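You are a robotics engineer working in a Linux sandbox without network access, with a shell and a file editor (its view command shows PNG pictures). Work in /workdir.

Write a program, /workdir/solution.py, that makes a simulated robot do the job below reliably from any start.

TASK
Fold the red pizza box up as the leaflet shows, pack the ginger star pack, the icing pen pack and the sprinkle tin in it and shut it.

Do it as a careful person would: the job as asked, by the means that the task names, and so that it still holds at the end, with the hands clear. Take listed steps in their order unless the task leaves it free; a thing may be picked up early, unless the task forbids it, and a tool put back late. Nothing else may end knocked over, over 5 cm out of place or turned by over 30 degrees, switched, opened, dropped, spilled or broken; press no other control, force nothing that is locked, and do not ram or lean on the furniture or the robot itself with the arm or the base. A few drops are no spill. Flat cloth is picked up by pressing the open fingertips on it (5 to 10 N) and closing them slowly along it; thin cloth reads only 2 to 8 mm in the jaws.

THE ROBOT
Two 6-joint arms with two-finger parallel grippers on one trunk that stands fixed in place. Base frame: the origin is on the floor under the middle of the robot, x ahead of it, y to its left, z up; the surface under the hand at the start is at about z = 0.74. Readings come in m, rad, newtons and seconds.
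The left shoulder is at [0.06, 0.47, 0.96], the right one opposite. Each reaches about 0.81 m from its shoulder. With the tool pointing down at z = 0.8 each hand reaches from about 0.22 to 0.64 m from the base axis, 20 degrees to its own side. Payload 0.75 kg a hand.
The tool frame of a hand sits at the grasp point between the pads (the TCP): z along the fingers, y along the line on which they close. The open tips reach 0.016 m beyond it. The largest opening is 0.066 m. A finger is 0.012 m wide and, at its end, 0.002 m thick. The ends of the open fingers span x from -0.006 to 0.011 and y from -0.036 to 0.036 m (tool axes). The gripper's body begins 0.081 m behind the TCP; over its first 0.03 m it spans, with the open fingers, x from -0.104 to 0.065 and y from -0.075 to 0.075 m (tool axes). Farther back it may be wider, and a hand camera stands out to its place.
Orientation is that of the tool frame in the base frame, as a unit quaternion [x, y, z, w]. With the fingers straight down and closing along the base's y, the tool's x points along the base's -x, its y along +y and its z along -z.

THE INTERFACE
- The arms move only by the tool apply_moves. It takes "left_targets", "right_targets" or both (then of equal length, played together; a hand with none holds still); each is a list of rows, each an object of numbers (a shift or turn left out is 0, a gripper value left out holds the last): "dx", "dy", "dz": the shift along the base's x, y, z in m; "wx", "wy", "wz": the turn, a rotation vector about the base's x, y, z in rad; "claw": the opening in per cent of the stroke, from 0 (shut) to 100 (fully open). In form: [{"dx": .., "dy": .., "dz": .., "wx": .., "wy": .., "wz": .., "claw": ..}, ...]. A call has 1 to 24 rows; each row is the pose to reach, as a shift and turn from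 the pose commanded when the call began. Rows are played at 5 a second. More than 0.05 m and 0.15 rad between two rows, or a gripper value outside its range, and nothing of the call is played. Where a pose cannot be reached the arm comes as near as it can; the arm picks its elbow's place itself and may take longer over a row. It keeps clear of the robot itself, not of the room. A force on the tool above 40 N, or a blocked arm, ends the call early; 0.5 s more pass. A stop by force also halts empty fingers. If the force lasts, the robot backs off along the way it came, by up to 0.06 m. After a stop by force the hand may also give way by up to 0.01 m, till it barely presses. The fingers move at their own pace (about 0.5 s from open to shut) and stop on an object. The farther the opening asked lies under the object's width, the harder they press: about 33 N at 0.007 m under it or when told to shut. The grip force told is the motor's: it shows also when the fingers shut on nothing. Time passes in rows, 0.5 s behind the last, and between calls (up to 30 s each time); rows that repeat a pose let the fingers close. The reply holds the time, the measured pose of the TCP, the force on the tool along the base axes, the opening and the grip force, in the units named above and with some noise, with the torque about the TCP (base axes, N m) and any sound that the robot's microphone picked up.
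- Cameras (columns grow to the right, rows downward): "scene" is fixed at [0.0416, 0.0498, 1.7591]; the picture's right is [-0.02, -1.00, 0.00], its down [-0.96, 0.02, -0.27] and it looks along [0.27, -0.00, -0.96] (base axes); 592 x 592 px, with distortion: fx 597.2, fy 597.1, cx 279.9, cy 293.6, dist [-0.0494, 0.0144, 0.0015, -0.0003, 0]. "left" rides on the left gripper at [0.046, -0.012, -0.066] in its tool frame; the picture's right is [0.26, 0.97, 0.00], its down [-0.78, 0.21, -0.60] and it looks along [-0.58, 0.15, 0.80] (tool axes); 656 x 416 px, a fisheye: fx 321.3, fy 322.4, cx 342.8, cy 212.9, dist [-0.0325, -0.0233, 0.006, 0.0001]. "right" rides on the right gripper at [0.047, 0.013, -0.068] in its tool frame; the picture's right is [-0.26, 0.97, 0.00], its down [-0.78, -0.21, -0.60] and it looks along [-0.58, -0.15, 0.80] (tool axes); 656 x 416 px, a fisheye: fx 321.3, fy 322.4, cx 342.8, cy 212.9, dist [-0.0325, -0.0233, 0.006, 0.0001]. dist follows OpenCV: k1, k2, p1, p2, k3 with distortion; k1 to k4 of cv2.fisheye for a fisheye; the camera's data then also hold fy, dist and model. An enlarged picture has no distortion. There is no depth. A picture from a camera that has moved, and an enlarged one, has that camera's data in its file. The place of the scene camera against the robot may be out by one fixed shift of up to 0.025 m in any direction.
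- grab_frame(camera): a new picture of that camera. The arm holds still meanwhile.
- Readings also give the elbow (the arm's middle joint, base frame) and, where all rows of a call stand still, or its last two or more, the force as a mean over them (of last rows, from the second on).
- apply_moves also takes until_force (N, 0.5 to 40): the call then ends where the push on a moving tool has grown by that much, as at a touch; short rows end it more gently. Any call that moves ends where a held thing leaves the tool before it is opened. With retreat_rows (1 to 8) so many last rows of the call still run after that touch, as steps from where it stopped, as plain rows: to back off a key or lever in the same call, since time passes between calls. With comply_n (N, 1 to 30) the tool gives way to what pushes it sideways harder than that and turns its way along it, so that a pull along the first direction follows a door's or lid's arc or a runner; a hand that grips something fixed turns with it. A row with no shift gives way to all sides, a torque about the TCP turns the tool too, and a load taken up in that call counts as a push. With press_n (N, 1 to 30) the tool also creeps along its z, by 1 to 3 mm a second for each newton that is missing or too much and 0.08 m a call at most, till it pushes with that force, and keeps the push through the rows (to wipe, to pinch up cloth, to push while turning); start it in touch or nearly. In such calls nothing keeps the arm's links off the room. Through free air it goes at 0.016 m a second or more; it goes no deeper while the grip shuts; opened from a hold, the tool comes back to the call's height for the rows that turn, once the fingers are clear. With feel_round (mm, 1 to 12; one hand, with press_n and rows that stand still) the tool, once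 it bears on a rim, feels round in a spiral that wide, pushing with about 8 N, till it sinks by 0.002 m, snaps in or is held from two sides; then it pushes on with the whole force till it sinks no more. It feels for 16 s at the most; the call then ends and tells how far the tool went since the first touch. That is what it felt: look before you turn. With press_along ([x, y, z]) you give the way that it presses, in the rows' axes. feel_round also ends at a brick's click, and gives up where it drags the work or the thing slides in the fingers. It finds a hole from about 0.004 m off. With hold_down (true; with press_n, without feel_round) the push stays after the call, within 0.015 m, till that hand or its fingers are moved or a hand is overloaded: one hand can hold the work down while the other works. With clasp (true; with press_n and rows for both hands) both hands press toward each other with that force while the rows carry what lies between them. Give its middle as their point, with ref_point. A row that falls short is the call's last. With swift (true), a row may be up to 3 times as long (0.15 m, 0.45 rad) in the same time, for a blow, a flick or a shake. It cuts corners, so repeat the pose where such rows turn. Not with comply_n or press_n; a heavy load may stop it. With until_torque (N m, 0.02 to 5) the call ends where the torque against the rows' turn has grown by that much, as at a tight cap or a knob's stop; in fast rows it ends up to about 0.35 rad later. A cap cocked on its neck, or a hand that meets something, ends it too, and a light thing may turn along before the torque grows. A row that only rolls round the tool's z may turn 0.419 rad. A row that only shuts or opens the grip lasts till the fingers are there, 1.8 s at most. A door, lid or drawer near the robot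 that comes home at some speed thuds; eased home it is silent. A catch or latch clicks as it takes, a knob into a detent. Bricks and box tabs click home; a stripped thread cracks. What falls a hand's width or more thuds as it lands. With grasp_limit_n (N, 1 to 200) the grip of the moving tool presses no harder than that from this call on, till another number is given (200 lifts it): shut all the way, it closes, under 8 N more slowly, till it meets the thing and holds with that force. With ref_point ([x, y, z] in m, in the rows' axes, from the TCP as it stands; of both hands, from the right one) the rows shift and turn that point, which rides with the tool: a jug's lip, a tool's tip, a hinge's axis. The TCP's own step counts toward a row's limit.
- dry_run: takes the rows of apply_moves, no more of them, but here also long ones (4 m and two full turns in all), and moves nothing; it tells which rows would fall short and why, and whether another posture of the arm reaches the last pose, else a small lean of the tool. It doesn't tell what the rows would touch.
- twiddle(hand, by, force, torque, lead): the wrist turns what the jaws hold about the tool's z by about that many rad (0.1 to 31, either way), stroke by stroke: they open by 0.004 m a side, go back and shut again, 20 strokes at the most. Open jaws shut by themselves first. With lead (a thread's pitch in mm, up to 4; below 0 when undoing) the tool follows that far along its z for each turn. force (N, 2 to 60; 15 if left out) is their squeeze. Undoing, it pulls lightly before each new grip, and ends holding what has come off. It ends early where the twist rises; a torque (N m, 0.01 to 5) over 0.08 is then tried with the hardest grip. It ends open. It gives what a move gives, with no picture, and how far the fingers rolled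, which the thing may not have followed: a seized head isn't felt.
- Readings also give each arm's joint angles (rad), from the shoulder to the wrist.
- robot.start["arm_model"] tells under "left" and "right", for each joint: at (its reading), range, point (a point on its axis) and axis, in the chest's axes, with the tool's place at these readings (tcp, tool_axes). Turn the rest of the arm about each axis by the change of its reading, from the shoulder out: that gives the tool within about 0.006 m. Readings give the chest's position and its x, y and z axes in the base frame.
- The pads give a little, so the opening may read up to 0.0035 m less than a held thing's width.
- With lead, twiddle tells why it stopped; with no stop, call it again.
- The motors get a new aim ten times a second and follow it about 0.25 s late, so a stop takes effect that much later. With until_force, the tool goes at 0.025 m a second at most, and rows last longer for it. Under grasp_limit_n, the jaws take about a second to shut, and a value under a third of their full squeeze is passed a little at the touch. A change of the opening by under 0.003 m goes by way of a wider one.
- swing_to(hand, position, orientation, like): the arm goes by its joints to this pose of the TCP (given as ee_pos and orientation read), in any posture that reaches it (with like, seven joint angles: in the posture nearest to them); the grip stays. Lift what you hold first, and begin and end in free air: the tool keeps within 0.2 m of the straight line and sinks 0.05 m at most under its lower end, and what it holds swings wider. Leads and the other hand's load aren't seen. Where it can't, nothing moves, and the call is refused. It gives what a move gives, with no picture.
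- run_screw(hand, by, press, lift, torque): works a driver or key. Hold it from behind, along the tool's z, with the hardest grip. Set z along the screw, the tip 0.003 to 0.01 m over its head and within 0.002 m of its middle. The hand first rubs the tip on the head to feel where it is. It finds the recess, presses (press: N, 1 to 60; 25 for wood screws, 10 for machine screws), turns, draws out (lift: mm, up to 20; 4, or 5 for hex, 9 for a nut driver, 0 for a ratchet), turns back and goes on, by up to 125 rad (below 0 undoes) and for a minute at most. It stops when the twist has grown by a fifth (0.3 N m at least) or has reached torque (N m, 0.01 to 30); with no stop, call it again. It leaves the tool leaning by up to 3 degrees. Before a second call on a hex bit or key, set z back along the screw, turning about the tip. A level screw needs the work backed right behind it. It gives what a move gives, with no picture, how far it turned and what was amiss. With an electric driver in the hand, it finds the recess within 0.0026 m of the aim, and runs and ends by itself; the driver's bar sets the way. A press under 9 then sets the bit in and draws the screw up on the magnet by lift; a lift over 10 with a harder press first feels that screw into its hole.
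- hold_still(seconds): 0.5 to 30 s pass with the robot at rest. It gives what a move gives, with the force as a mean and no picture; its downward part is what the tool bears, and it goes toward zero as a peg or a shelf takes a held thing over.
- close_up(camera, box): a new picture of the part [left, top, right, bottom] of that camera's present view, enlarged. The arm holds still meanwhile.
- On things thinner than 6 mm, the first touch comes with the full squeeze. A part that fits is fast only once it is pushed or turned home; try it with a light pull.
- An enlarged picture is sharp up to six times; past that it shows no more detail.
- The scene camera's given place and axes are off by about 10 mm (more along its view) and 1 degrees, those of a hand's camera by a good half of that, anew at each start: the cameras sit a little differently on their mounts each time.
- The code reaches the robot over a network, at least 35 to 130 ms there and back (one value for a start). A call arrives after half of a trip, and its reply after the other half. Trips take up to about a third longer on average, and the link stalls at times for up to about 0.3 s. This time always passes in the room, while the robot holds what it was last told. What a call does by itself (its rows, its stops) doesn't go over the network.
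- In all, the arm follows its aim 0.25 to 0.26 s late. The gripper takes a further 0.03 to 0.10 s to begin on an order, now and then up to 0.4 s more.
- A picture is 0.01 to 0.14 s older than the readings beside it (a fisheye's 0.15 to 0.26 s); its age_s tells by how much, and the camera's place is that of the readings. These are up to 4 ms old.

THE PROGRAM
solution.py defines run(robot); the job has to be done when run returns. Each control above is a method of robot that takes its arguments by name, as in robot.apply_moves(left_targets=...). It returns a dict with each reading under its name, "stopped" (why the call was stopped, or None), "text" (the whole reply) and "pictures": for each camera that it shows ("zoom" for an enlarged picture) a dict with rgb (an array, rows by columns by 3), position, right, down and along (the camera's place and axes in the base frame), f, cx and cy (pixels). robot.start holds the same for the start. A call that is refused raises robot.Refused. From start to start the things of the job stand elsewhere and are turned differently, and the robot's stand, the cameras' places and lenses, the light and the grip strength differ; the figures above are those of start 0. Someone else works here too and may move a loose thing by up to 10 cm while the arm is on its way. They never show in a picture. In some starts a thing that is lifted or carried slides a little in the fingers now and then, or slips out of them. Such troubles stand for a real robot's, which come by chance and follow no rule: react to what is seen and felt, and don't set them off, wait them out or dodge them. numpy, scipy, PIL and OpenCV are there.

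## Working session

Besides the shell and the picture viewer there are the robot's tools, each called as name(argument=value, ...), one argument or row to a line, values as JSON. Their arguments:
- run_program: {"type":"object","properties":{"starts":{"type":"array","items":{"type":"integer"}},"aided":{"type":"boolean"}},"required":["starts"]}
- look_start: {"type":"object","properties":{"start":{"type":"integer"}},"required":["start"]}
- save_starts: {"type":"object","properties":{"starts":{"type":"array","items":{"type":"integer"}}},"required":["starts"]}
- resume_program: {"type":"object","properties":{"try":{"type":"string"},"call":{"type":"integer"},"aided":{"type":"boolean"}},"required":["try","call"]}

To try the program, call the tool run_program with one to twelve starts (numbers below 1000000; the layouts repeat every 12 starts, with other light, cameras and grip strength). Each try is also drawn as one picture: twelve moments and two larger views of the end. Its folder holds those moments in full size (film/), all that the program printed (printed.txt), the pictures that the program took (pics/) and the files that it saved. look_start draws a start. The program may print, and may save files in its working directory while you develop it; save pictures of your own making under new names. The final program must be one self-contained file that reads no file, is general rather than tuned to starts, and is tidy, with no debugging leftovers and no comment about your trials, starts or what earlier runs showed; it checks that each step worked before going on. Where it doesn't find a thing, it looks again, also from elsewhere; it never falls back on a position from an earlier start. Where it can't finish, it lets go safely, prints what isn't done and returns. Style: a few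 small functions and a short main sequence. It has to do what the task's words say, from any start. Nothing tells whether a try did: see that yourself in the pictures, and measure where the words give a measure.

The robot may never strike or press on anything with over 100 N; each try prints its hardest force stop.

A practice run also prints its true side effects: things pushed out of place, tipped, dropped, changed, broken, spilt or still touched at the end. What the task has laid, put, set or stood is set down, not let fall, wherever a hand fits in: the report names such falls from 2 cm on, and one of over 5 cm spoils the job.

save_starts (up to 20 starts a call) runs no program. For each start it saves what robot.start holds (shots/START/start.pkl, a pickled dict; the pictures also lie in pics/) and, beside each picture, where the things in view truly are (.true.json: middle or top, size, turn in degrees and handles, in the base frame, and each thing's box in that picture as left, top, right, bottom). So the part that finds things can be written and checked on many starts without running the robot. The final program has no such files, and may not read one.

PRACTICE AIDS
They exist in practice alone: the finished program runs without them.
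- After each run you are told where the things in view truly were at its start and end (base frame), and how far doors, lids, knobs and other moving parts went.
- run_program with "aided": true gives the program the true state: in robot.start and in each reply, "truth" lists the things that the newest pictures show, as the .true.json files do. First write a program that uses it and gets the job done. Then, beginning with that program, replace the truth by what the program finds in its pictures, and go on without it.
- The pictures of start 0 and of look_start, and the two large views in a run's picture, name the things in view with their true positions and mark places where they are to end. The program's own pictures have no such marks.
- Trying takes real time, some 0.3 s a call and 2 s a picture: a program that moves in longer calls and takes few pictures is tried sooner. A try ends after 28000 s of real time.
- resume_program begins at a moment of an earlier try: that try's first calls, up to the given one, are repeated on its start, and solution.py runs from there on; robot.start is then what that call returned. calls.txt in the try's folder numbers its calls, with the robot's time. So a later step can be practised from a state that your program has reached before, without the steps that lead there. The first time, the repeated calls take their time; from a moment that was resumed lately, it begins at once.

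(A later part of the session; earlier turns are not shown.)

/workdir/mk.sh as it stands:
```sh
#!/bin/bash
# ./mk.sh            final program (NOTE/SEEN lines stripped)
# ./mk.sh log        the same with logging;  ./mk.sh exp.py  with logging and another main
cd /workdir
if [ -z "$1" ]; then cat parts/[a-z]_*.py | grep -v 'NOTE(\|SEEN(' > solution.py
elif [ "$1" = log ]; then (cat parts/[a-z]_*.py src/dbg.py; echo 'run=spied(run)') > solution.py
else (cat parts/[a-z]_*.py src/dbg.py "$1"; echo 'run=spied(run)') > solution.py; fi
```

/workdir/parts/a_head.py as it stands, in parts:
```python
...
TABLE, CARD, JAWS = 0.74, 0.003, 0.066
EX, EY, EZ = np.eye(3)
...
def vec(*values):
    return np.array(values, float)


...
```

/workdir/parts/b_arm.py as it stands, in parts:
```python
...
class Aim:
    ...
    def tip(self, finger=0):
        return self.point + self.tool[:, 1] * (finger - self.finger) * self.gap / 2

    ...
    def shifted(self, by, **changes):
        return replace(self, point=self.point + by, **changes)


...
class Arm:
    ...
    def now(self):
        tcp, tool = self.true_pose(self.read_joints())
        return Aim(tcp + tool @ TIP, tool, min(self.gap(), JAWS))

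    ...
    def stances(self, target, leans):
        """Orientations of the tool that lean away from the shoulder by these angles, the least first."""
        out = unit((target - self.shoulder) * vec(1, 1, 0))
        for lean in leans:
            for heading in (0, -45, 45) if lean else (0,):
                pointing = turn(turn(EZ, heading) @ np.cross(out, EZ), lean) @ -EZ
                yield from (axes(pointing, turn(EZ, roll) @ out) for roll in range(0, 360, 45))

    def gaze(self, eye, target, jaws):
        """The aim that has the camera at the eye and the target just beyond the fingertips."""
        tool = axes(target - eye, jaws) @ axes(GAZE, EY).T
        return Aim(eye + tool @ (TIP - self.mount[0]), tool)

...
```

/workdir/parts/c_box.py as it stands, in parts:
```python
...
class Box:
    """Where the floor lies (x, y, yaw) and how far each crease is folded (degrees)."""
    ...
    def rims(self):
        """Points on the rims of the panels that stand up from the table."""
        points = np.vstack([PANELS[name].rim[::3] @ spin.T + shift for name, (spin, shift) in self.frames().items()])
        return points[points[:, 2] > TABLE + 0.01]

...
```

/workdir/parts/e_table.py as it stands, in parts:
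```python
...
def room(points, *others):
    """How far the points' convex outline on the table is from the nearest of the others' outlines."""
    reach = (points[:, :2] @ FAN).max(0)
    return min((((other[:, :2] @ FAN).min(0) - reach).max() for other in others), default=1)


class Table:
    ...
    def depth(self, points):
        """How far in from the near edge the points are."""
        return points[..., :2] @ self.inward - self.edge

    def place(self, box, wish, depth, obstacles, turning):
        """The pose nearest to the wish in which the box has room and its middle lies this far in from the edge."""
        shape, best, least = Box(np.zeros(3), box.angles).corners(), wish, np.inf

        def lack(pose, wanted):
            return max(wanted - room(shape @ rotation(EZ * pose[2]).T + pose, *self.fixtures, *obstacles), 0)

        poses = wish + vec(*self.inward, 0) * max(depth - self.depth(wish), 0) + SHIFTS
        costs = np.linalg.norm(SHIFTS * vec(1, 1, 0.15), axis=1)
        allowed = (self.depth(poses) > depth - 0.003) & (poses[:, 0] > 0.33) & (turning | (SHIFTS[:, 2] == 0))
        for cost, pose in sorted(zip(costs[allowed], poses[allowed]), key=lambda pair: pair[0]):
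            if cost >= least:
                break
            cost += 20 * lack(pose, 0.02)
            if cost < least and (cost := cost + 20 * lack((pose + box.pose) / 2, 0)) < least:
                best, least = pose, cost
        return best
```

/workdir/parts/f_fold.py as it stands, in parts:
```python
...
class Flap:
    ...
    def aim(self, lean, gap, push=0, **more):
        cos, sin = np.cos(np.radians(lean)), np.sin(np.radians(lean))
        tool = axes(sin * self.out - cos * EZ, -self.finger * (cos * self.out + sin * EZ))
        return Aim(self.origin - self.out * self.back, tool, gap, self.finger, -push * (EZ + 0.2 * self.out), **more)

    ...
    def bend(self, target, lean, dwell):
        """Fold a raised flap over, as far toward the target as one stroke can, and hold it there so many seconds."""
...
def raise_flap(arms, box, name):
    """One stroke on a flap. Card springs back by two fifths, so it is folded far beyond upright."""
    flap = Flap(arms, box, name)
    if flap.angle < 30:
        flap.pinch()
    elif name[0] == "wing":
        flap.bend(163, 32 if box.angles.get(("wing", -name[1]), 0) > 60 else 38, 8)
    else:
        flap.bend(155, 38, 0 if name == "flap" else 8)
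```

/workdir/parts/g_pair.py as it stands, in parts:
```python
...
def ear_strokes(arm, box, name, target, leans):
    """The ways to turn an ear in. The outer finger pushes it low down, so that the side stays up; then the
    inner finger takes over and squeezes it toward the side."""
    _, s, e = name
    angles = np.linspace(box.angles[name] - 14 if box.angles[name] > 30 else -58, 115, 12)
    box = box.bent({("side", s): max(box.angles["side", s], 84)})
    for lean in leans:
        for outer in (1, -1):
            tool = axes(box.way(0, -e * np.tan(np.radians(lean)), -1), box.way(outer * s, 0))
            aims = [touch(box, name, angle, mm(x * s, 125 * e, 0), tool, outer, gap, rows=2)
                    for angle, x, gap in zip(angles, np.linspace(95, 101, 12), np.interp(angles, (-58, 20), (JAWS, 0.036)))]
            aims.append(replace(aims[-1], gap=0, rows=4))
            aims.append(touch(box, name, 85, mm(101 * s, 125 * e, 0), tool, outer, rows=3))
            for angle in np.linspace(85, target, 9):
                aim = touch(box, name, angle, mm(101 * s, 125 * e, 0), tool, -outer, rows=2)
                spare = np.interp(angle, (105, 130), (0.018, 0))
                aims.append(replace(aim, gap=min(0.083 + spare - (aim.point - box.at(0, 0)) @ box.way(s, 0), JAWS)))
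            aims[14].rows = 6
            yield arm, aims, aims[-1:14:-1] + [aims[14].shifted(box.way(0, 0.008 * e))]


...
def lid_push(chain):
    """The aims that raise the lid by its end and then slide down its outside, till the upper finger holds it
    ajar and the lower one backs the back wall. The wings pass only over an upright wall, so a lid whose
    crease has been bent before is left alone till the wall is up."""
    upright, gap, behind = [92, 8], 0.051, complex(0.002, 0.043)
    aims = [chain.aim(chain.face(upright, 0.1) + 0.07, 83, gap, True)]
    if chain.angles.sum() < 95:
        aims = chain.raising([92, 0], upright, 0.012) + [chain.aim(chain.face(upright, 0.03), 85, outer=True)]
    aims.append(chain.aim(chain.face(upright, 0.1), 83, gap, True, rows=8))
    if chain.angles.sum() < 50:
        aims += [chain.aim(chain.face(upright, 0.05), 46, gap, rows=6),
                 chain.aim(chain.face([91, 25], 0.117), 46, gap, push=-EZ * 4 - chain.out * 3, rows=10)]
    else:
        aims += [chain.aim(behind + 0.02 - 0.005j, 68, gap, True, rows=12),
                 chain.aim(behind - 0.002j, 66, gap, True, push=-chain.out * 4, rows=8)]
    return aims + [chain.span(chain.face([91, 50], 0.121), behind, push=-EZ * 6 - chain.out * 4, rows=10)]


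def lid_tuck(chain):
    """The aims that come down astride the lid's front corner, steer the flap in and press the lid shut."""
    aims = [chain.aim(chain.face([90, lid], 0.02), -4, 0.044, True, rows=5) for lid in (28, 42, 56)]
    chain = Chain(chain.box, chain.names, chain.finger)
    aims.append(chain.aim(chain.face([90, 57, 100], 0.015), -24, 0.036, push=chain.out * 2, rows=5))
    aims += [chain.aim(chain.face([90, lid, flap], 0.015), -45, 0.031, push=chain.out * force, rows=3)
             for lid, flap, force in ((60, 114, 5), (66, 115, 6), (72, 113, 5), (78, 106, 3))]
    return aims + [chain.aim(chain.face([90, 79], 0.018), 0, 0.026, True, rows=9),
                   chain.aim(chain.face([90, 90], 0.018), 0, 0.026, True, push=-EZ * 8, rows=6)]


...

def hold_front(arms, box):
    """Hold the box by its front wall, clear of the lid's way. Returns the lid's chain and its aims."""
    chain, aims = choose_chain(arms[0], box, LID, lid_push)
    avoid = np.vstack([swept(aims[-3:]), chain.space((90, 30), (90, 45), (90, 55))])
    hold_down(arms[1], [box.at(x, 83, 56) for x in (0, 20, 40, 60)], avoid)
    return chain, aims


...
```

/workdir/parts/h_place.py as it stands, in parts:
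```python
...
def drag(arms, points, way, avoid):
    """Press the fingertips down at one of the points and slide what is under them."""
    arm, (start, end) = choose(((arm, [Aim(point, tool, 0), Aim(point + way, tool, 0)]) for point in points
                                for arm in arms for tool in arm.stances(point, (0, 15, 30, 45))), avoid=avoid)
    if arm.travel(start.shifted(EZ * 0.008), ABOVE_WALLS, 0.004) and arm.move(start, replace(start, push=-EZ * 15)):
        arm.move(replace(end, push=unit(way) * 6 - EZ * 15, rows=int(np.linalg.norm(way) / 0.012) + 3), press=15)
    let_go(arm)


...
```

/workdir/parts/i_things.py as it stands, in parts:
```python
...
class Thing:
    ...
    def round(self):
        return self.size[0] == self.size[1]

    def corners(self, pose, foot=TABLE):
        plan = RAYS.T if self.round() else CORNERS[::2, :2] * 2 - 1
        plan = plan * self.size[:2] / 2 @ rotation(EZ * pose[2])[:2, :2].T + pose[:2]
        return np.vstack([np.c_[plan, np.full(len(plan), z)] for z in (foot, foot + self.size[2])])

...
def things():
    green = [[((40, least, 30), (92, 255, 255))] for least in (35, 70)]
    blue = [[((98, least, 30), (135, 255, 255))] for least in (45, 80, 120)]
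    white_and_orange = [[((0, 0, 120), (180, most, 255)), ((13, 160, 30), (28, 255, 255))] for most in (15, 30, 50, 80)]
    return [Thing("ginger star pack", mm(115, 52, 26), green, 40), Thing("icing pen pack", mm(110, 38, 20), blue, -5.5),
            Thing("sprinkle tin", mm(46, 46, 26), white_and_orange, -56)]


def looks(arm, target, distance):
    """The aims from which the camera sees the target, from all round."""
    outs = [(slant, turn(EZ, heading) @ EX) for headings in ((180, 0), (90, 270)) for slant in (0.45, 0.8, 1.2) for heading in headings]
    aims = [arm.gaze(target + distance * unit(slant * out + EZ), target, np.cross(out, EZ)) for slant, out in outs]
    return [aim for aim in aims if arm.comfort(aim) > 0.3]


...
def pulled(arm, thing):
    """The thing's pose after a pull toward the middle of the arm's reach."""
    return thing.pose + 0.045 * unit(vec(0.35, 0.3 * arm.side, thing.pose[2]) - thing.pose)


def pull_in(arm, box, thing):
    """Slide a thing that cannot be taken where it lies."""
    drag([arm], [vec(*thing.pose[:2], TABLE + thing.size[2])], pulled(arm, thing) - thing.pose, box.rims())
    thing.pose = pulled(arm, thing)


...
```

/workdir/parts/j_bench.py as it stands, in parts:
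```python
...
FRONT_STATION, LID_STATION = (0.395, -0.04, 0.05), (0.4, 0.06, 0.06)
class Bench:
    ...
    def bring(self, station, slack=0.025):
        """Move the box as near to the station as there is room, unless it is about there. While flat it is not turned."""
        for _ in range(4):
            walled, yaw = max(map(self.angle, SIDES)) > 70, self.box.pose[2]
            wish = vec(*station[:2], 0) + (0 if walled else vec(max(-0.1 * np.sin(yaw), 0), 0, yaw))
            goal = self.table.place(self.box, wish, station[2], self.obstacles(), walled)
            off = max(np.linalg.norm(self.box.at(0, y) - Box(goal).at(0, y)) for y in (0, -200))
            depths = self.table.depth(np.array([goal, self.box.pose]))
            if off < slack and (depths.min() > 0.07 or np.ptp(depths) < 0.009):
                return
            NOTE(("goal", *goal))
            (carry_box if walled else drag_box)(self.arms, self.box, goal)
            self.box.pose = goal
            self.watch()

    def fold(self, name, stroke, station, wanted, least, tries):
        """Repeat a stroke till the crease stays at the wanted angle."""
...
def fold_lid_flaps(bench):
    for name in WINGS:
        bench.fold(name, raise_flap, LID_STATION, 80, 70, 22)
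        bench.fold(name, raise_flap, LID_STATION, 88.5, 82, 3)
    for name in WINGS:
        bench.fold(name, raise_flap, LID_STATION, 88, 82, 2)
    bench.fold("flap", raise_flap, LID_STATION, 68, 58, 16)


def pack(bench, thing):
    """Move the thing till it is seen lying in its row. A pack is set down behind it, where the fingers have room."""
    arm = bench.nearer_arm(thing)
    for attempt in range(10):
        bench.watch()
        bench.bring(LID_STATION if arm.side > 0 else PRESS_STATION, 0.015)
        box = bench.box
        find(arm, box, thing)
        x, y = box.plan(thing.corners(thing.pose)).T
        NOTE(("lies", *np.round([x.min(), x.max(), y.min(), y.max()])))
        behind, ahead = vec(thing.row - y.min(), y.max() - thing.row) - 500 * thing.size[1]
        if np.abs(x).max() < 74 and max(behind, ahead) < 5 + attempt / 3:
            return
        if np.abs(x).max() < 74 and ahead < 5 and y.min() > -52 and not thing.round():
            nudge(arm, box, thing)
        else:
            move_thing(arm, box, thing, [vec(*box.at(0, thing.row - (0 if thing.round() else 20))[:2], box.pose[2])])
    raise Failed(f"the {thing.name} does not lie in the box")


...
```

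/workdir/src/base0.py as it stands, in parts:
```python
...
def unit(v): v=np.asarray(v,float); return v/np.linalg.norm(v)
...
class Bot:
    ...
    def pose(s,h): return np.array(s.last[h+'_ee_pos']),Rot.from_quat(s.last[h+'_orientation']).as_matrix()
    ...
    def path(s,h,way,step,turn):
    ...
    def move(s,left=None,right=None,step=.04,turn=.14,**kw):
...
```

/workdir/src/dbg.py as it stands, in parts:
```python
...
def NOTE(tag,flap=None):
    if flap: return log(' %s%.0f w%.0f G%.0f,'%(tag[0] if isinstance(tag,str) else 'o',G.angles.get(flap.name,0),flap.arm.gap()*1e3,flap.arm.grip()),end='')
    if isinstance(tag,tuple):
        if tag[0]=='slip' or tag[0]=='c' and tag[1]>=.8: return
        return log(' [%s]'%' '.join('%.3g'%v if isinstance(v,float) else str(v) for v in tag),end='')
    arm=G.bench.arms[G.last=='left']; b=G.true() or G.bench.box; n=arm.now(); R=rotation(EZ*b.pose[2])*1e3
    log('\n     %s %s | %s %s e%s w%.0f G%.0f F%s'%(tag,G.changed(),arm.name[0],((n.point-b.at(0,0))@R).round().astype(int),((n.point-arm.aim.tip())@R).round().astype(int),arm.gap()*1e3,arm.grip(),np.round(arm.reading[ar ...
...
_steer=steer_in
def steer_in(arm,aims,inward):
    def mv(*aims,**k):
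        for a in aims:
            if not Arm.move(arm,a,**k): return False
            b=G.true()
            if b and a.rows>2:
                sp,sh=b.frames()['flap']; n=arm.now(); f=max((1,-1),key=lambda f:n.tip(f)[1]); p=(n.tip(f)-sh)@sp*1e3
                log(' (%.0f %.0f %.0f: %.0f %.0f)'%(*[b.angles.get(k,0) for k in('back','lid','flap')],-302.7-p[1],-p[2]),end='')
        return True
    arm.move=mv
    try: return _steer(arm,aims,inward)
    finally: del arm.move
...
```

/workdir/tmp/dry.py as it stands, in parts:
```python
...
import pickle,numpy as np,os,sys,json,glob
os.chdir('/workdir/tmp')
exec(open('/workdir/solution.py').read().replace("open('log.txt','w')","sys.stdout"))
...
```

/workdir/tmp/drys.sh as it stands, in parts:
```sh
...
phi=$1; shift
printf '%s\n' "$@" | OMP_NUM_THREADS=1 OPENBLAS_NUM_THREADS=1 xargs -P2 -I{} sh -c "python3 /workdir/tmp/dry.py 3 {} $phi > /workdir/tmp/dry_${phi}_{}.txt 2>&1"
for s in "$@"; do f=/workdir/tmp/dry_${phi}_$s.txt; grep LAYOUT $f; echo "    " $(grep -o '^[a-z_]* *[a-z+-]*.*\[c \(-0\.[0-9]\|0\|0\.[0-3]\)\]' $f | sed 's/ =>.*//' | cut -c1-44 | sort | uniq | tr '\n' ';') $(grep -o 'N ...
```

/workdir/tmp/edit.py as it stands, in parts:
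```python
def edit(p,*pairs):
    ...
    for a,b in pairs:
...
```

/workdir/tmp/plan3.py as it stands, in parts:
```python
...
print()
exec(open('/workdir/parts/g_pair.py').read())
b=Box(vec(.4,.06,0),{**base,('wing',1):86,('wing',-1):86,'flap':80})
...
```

```bash
cd /workdir; cp -r parts parts_v9; cat > tmp/e1.py <<'EOF'
import sys; sys.path.insert(0,'/workdir/tmp')
from edit import edit
edit('g_pair.py',
 ("upright, gap, behind = [92, 8], 0.051","upright, gap, behind = [92, 14], 0.051"),
 ("((60, 114, 5), (66, 115, 6), (72, 113, 5), (78, 106, 3))","((60, 108, 2), (66, 110, 3), (72, 110, 3), (78, 104, 2))"),
 (("def steer_in(","def hold_front("),'''def steer_in(arm, aims):
    """Steer the flap into the box. If it lands on the front wall, go back and take it lower down."""
    for lower in 0, 0.004:
        way = aims[:3] + [aim.shifted(-EZ * lower) for aim in aims[3:-1]] + aims[-1:]
        if arm.move(*way[1:], way[-1]) and arm.now().point[2] < way[-1].tip()[2] + 0.0095:
            NOTE("tucked")
            return True
        NOTE("blocked")
        arm.move(*(replace(aim, push=EZ * 0, rows=2) for aim in way[-2::-1]))
    return False


'''),
 ('''steer_in(holder, aims[:-2], chain.out) \\
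        and holder.move(*aims[-2:])''','''steer_in(holder, aims[:-2]) and holder.move(*aims[-2:])'''),
 ('''    inner finger takes over and squeezes it toward the side."""''','''    inner finger takes over and squeezes it toward the side. A back ear is held there, so that it stays
    out of the back wall's way."""'''),
 ('''            aims[14].rows = 6
''','''            aims[14].rows = 6
            aims += [replace(aims[-1], rows=10)] * (e < 0)
'''),
 ("yield arm, aims, aims[-1:14:-1] + [","yield arm, aims, aims[22:14:-1] + ["),
)
edit('f_fold.py',
 ('''    else:
        flap.bend(155, 38, 0 if name == "flap" else 8)''','''    elif name[0] == "side":
        flap.bend(155, 38, 8)
    else:
        flap.bend(146, 38, 0)'''))
edit('j_bench.py',
 ('''bench.fold("flap", raise_flap, LID_STATION, 68, 58, 16)''','''bench.fold("flap", raise_flap, LID_STATION, 63, 55, 16)'''),
 ('''            depths = self.table.depth(np.array([goal, self.box.pose]))
            if off < slack and (depths.min() > 0.07 or np.ptp(depths) < 0.009):''',
  '''            margins = [self.table.margins(Box(pose, self.box.angles)) for pose in (goal, self.box.pose)]
            if off < slack and np.ptp(margins, axis=0).max() < 0.009:'''))
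edit('e_table.py',
 ('''    def place(self''','''    def margins(self, box):
        """How near the box is to the table's edge and to the leaflet, as far as that matters."""
        return np.minimum((self.depth(box.pose), room(box.corners(), *self.fixtures)), (0.079, 0.05))

    def place(self'''))
edit('h_place.py',("arm.stances(point, (0, 15, 30, 45))), avoid","arm.stances(point, (0, 15, 30, 45, 55, 65))), avoid"))
edit('i_things.py',
 ('''    """The aims from which the camera sees the target, from all round."""''','''    """The aims from which the camera sees the target, from all round and then from farther off."""'''),
 ('''    aims = [arm.gaze(target + distance * unit(slant * out + EZ), target, np.cross(out, EZ)) for slant, out in outs]''',
  '''    aims = [arm.gaze(target + (distance + more) * unit(slant * out + EZ), target, np.cross(out, EZ))
            for more in (0, 0.08, 0.16) for slant, out in outs]'''),
 ('''    drag([arm], [vec(*thing.pose[:2], TABLE + thing.size[2])], pulled(arm, thing) - thing.pose, box.rims())''',
  '''    top, way = vec(*thing.pose[:2], TABLE + thing.size[2]), pulled(arm, thing) - thing.pose
    drag([arm], [top, top + unit(way) * thing.size[1] / 4], way, box.rims())'''))
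edit('src/dbg.py',("def steer_in(arm,aims,inward):","def steer_in(arm,aims):"),("_steer(arm,aims,inward)","_steer(arm,aims)"))
EOF
python3 tmp/e1.py; ./mk.sh log; cat tmp/dry.py
```

```text
# offline smoke test: python3 tmp/dry.py [layout]  (ideal arm; fake box folds by script); needs ./mk.sh log
import pickle,numpy as np,os,sys,json,glob
os.chdir('/workdir/tmp')
exec(open('/workdir/solution.py').read().replace("open('log.txt','w')","sys.stdout"))
N=int(sys.argv[1]); TT={}
for f in glob.glob(f'/workdir/shots/{N}/pics/*.true.json'):
    j=json.load(open(f)); TT.update({t['name']:t for t in (j['things'] if isinstance(j,dict) else j)})
class Fake:
    Refused=type("Refused",(Exception,),{})
    def __init__(s,n):
        s.start=pickle.load(open(f'/workdir/shots/{n}/start.pkl','rb')); s.start['truth']=[]; s.r=dict(s.start,stopped=None,text=''); s.n=0
    def apply_moves(s,left_targets=None,right_targets=None,**k):
        s.n+=1
        for nm_,rows in(('left',left_targets),('right',right_targets)):
            if not rows: continue
            assert len(rows)<=24; prev=np.zeros(6)
            for r in rows:
                v=np.array([r[k] for k in('dx','dy','dz','wx','wy','wz')]); assert np.linalg.norm((v-prev)[:3])<.05,(v,prev); assert np.linalg.norm(rotvec(rotation(v[3:])@rotation(prev[3:]).T))<.15; prev=v
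            a=G.bench.arms[nm_=='left']; tcp,tool=forward(a.q)[:2]
            s.r=dict(s.r); s.r[nm_+'_ee_pos']=tcp+a.shoulder; s.r[nm_+'_orientation']=Rotation.from_matrix(tool).as_quat(); s.r[nm_+'_grip_width']=a.aim.gap; s.r[nm_+'_gripper_force']=a.aim.squeeze*3400; s.r['time_s']+=len(rows)*.2+.5
            d=a.other.aim.distance(a.aim.hull(LATTICE))
            if d<.015: print(' <NEAR %.0f>'%(d*1e3),end='')
        return s.r
    def grab_frame(s,camera): return dict(pictures=s.start['pictures'],truth=[])
    def hold_still(s,seconds): return s.r
charts=pickle.load(open('/workdir/tmp/charts.pkl','rb'))
if len(sys.argv)>2:
    rng=np.random.default_rng(int(sys.argv[2])); phi=float(sys.argv[3]); U=rng.uniform; Rz=turn(EZ,phi); edge=U(.185,.285); dy=U(.06,.13) if phi<0 else -U(.1,.25) if phi>0 else 0
    def put(name,x,y,yaw): TT[name]=dict(centre=Rz@vec(x,y+dy,0),yaw=yaw+phi)
    bx=edge+U(.12,.3) if not phi else edge+U(.18,.28); yaw=U(-40,40) if not phi else U(-20,20); put('red pizza box',bx,U(-.09,.01),180+yaw)
    bb=Box(vec(*TT['red pizza box']['centre'][:2],np.radians(yaw+phi))); done=[bb.corners()]
    for th,(a,b) in zip(things(),((.3,.43),(.1,.27),(.04,.2))):
        for _ in range(999):
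            put(th.name,edge+U(a,b),U(.2,.39),U(0,180)); c=th.corners(vec(*TT[th.name]['centre'][:2],np.radians(TT[th.name]['yaw'])))
            if room(c,*done)>.02: break
        done.append(c)
    foot=max(edge+U(.35,.44),(bb.corners()@Rz)[:,0].max()+.015); ly=dy+U(-.15,.05)
    charts[N%12]=(Rz[:2,0],edge,[np.array([(Rz@vec(foot+a,ly+b,0))[:2] for a in(0,.25) for b in(-.24,.24)])])
    print('LAYOUT',sys.argv[2:],'edge %.2f foot %.2f'%(edge,foot),*['(%.2f %.2f %.0f)'%(*TT[k]['centre'][:2],TT[k]['yaw']) for k in('red pizza box','ginger star pack','icing pen pack','sprinkle tin')])
t=TT['red pizza box']; A={}
def survey(arm): arm.mask=np.ones((416,656),np.float32); return Box(vec(*t['centre'][:2],(np.radians(t['yaw']+180)+np.pi)%(2*np.pi)-np.pi)),[]
def fit_arm(*a): return 0
def record(*a,**k): G.records.append(0)
search_box=lambda views,box,loose: box.bent({**{k:0 for k in loose},**A})
fit_box=lambda views,box:(box,.9)
def after(name,fx):
    f=globals()[name]
    def w(*a,**k): r=f(*a,**k); fx(*a); return r
    globals()[name]=w
after('raise_flap',lambda a,b,n:A.update({n:min(A.get(n,0)+(20 if A.get(n,0)<30 else 45),83)})); after('press_side',lambda a,b,n:A.update({n:88})); after('turn_ear',lambda a,b,n:A.update({n:88}))
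S=[(40,20,6),(52,56,35),(90,80,99)]; after('roll_front',lambda *a:A.update(zip(FRONT,S.pop(0)))); after('seat_tabs',lambda a,b:setattr(a[0],'clicks',2))
L=[(60,30),(85,55),(90,90)]; after('lift_lid',lambda *a:A.update(back=14,lid=4)); after('close_lid',lambda *a:A.update(zip(LID,L.pop(0))))
_tr=transfer
def spot(self,view,foot=0):
    G.thing=self
    if self.pose is None: self.pose=vec(*TT[self.name]['centre'][:2],np.radians(TT[self.name]['yaw']))
    return 0.001
Thing.spot=spot
def chart(self,views):
    T=Table.__new__(Table); T.inward,T.edge,T.fixtures=charts[N%12]; self.table=self.arms[0].table=self.arms[1].table=T
    for th in self.things: th.spot(None) if th.name in TT else 0
Bench.chart=chart
u,n_=vec(.731,.682,0),vec(.682,-.731,0)
if N%12==8: LEAF=np.array([vec(.534,-.526,TABLE)+u*a+n_*(-.097+.193*t)+EZ*.265*t for a in np.linspace(-.21,.21,22) for t in np.linspace(0,1,16)])
_adv=Arm.advance; worst=[1]
def adv(self,aim):
    _adv(self,aim)
    if N%12==8:
        d=aim.distance(LEAF)
        if d<.02 and d<worst[0]-.003: print(' <LEAF %.0f %s %s>'%(d*1e3,self.name[0],aim.point.round(2)),end='')
        worst[0]=min(d,worst[0]) if d<.02 else 1
Arm.advance=adv
rb=Fake(N); run(rb); print(rb.n,'calls',rb.r['time_s'])
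```

```bash
cd /workdir; sed -i 's/aims += \[replace(aims\[-1\], rows=10)\] \* (e < 0)/aims += [replace(aims[-1], rows=6)] * (e < 0)/' parts/g_pair.py; ./mk.sh log
python3 - <<'EOF'
s=open('/workdir/tmp/dry.py').read()
if 'FAR' not in s:
    s=s.replace("t=TT['red pizza box']; A={}","if os.environ.get('FAR'):\n    n_,x_,y_,w_=os.environ['FAR'].split(','); TT[things()[int(n_)].name]=dict(centre=[float(x_),float(y_),0],yaw=float(w_))\nt=TT['red pizza box']; A={}")
    open('/workdir/tmp/dry.py','w').write(s)
EOF
export OMP_NUM_THREADS=1 OPENBLAS_NUM_THREADS=1
(FAR=0,.79,.25,90 python3 tmp/dry.py 7 > tmp/d7.txt 2>&1 & python3 tmp/dry.py 8 > tmp/d8.txt 2>&1; wait); sed -n '/^pack/,$p' tmp/d7.txt | cut -c1-200; grep -o '^[a-z_]* *[a-z+-]*.*\[c [-0-9.]*\]' tmp/d8.txt | cut -c1-80; tail -4 tmp/d8.txt | cut -c1-200; grep -o '<NEAR[^>]*>\|<LEAF[^>]*>' tmp/d8.txt | sort | uniq -c
```

```text
pack ginger star pack => #40 t1693 q0.90 400 60 0 
 [saw 1] [lies 364 416 132 248]
pull_in [c -0.4] => #41 t1726 q0.90 400 60 0 
 [saw 1] [lies 319 371 138 253]
pull_in [c -0.1] => #42 t1760 q0.90 400 60 0 
 [saw 1] [lies 275 327 143 258]
pull_in [c 0.7] => #43 t1792 q0.90 400 60 0 
 [saw 1] [lies 230 282 148 263]
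pull_in => #44 t1825 q0.90 400 60 0 
 [saw 1] [lies 185 237 153 268] [c 0.5]
transfer
     gripped  | l [211 210  12] e[0 0 0] w52 G20 F[0 0 0]  
     carried  | l [ 0 20 50] e[0 0 0] w52 G20 F[0 0 0]  
     set  | l [ 0 20 15] e[0 0 0] w52 G20 F[0 0 0]   => #45 t1862 q0.90 400 60 0 
 [saw 1] [lies -57 57 -6 46]
nudge
     set  | l [ 0  7 17] e[0 0 0] w50 G0 F[0 0 0]   => #46 t1891 q0.90 400 60 0 
 [saw 1] [lies -57 57 14 66]
pack icing pen pack => #47 t1906 q0.90 400 60 0 
 [saw 1] [lies 93 189 158 268]
transfer
     gripped  | l [141 213   6] e[0 0 0] w38 G20 F[0 0 0]  
     carried  | l [  0 -26  44] e[0 0 0] w38 G20 F[0 0 0]  
     set  | l [  0 -26   9] e[0 0 0] w38 G20 F[0 0 0]   => #48 t1940 q0.90 400 60 0 
 [saw 1] [lies -55 55 -44 -6]
nudge
     set  | l [  0 -34  11] e[0 0 0] w50 G0 F[0 0 0]   => #49 t1983 q0.90 400 60 0 
 [saw 1] [lies -55 55 -24 13]
pack sprinkle tin => #50 t1998 q0.90 400 60 0 
 [saw 1] [lies -43 3 186 232]
transfer
     gripped  | l [-20 209  12] e[0 0 0] w46 G20 F[0 0 0]  
     carried  | l [  0 -56  50] e[0 0 0] w46 G20 F[0 0 0]  
     set  | l [  0 -56  15] e[0 0 0] w46 G20 F[0 0 0]   => #51 t2037 q0.90 400 60 0 
 [saw 1] [lies -23 23 -79 -33]lift_lid [c 0.6]
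     lifted  | r [   0 -193  201] e[0 0 0] w3 G10 F[-1  0  0] => #52 t2107 q0.90 400 60 0 back=14 lid=4
close_lid
     ajar  | r [  0 -71  63] e[0 0 0] w51 G0 F[-1  0  0]
     tucked  | l [ 0 63 70] e[0 0 0] w31 G0 F[0 0 0]
     shut  | l [ 0 72 56] e[0 0 0] w26 G0 F[0 0 0] => #53 t2213 q0.90 400 60 0 back=60 lid=30
close_lid
     ajar  | r [  0 -71  63] e[0 0 0] w51 G0 F[-1  0  0]
     tucked  | l [ 0 63 70] e[0 0 0] w31 G0 F[0 0 0]
     shut  | l [ 0 72 56] e[0 0 0] w26 G0 F[0 0 0] => #54 t2321 q0.90 400 60 0 back=85 lid=55
close_lid
     ajar  | r [  0 -71  63] e[0 0 0] w51 G0 F[-1  0  0]
     tucked  | l [ 0 63 70] e[0 0 0] w31 G0 F[0 0 0]
     shut  | l [ 0 72 56] e[0 0 0] w26 G0 F[0 0 0] => #55 t2421 q0.90 400 60 0 back=90 lid=90
The box is folded, packed and shut.

END t2437 real7    
934 calls 2437.4000000000005
 [saw 1] [c 0.7]
press_side side+ [c 0.7]
turn_ear ear+- [c 0.7]
turn_ear ear-- [c 0.7]
turn_ear ear++ [c 0.5]
roll_front [c 0.6]carry_box [c 0.5]
roll_front [c 0.6] [c 0.5]
roll_front [c 0.6] [c 0.5]
pull_in [c 0.4]
 [saw 1] [lies 132 250 2 60] [c 0.3]
 [saw 1] [lies 157 204 -132 -19] [c 0.7]
     ajar  | r [  0 -71  63] e[0 0 0] w51 G0 F[-1  0  0] [c 0.7]
     ajar  | r [  0 -71  63] e[0 0 0] w51 G0 F[-1  0  0] [c 0.7]
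     ajar  | r [  0 -71  63] e[0 0 0] w51 G0 F[-1  0  0] [c 0.7]
The box is folded, packed and shut.

END t2516 real11    
987 calls 2516.3000000000056
      1 <LEAF 13 r [ 0.58 -0.22  0.77]>
      1 <LEAF 8 r [ 0.58 -0.22  0.75]>
```

```bash
cd /workdir; sed -i 's/for attempt in range(10):/for attempt in range(14):/; s/< 5 + attempt \/ 3:/< 5 + attempt \/ 4:/' parts/j_bench.py; ./mk.sh log; python3 -m py_compile solution.py
```

```text
(no output)
```

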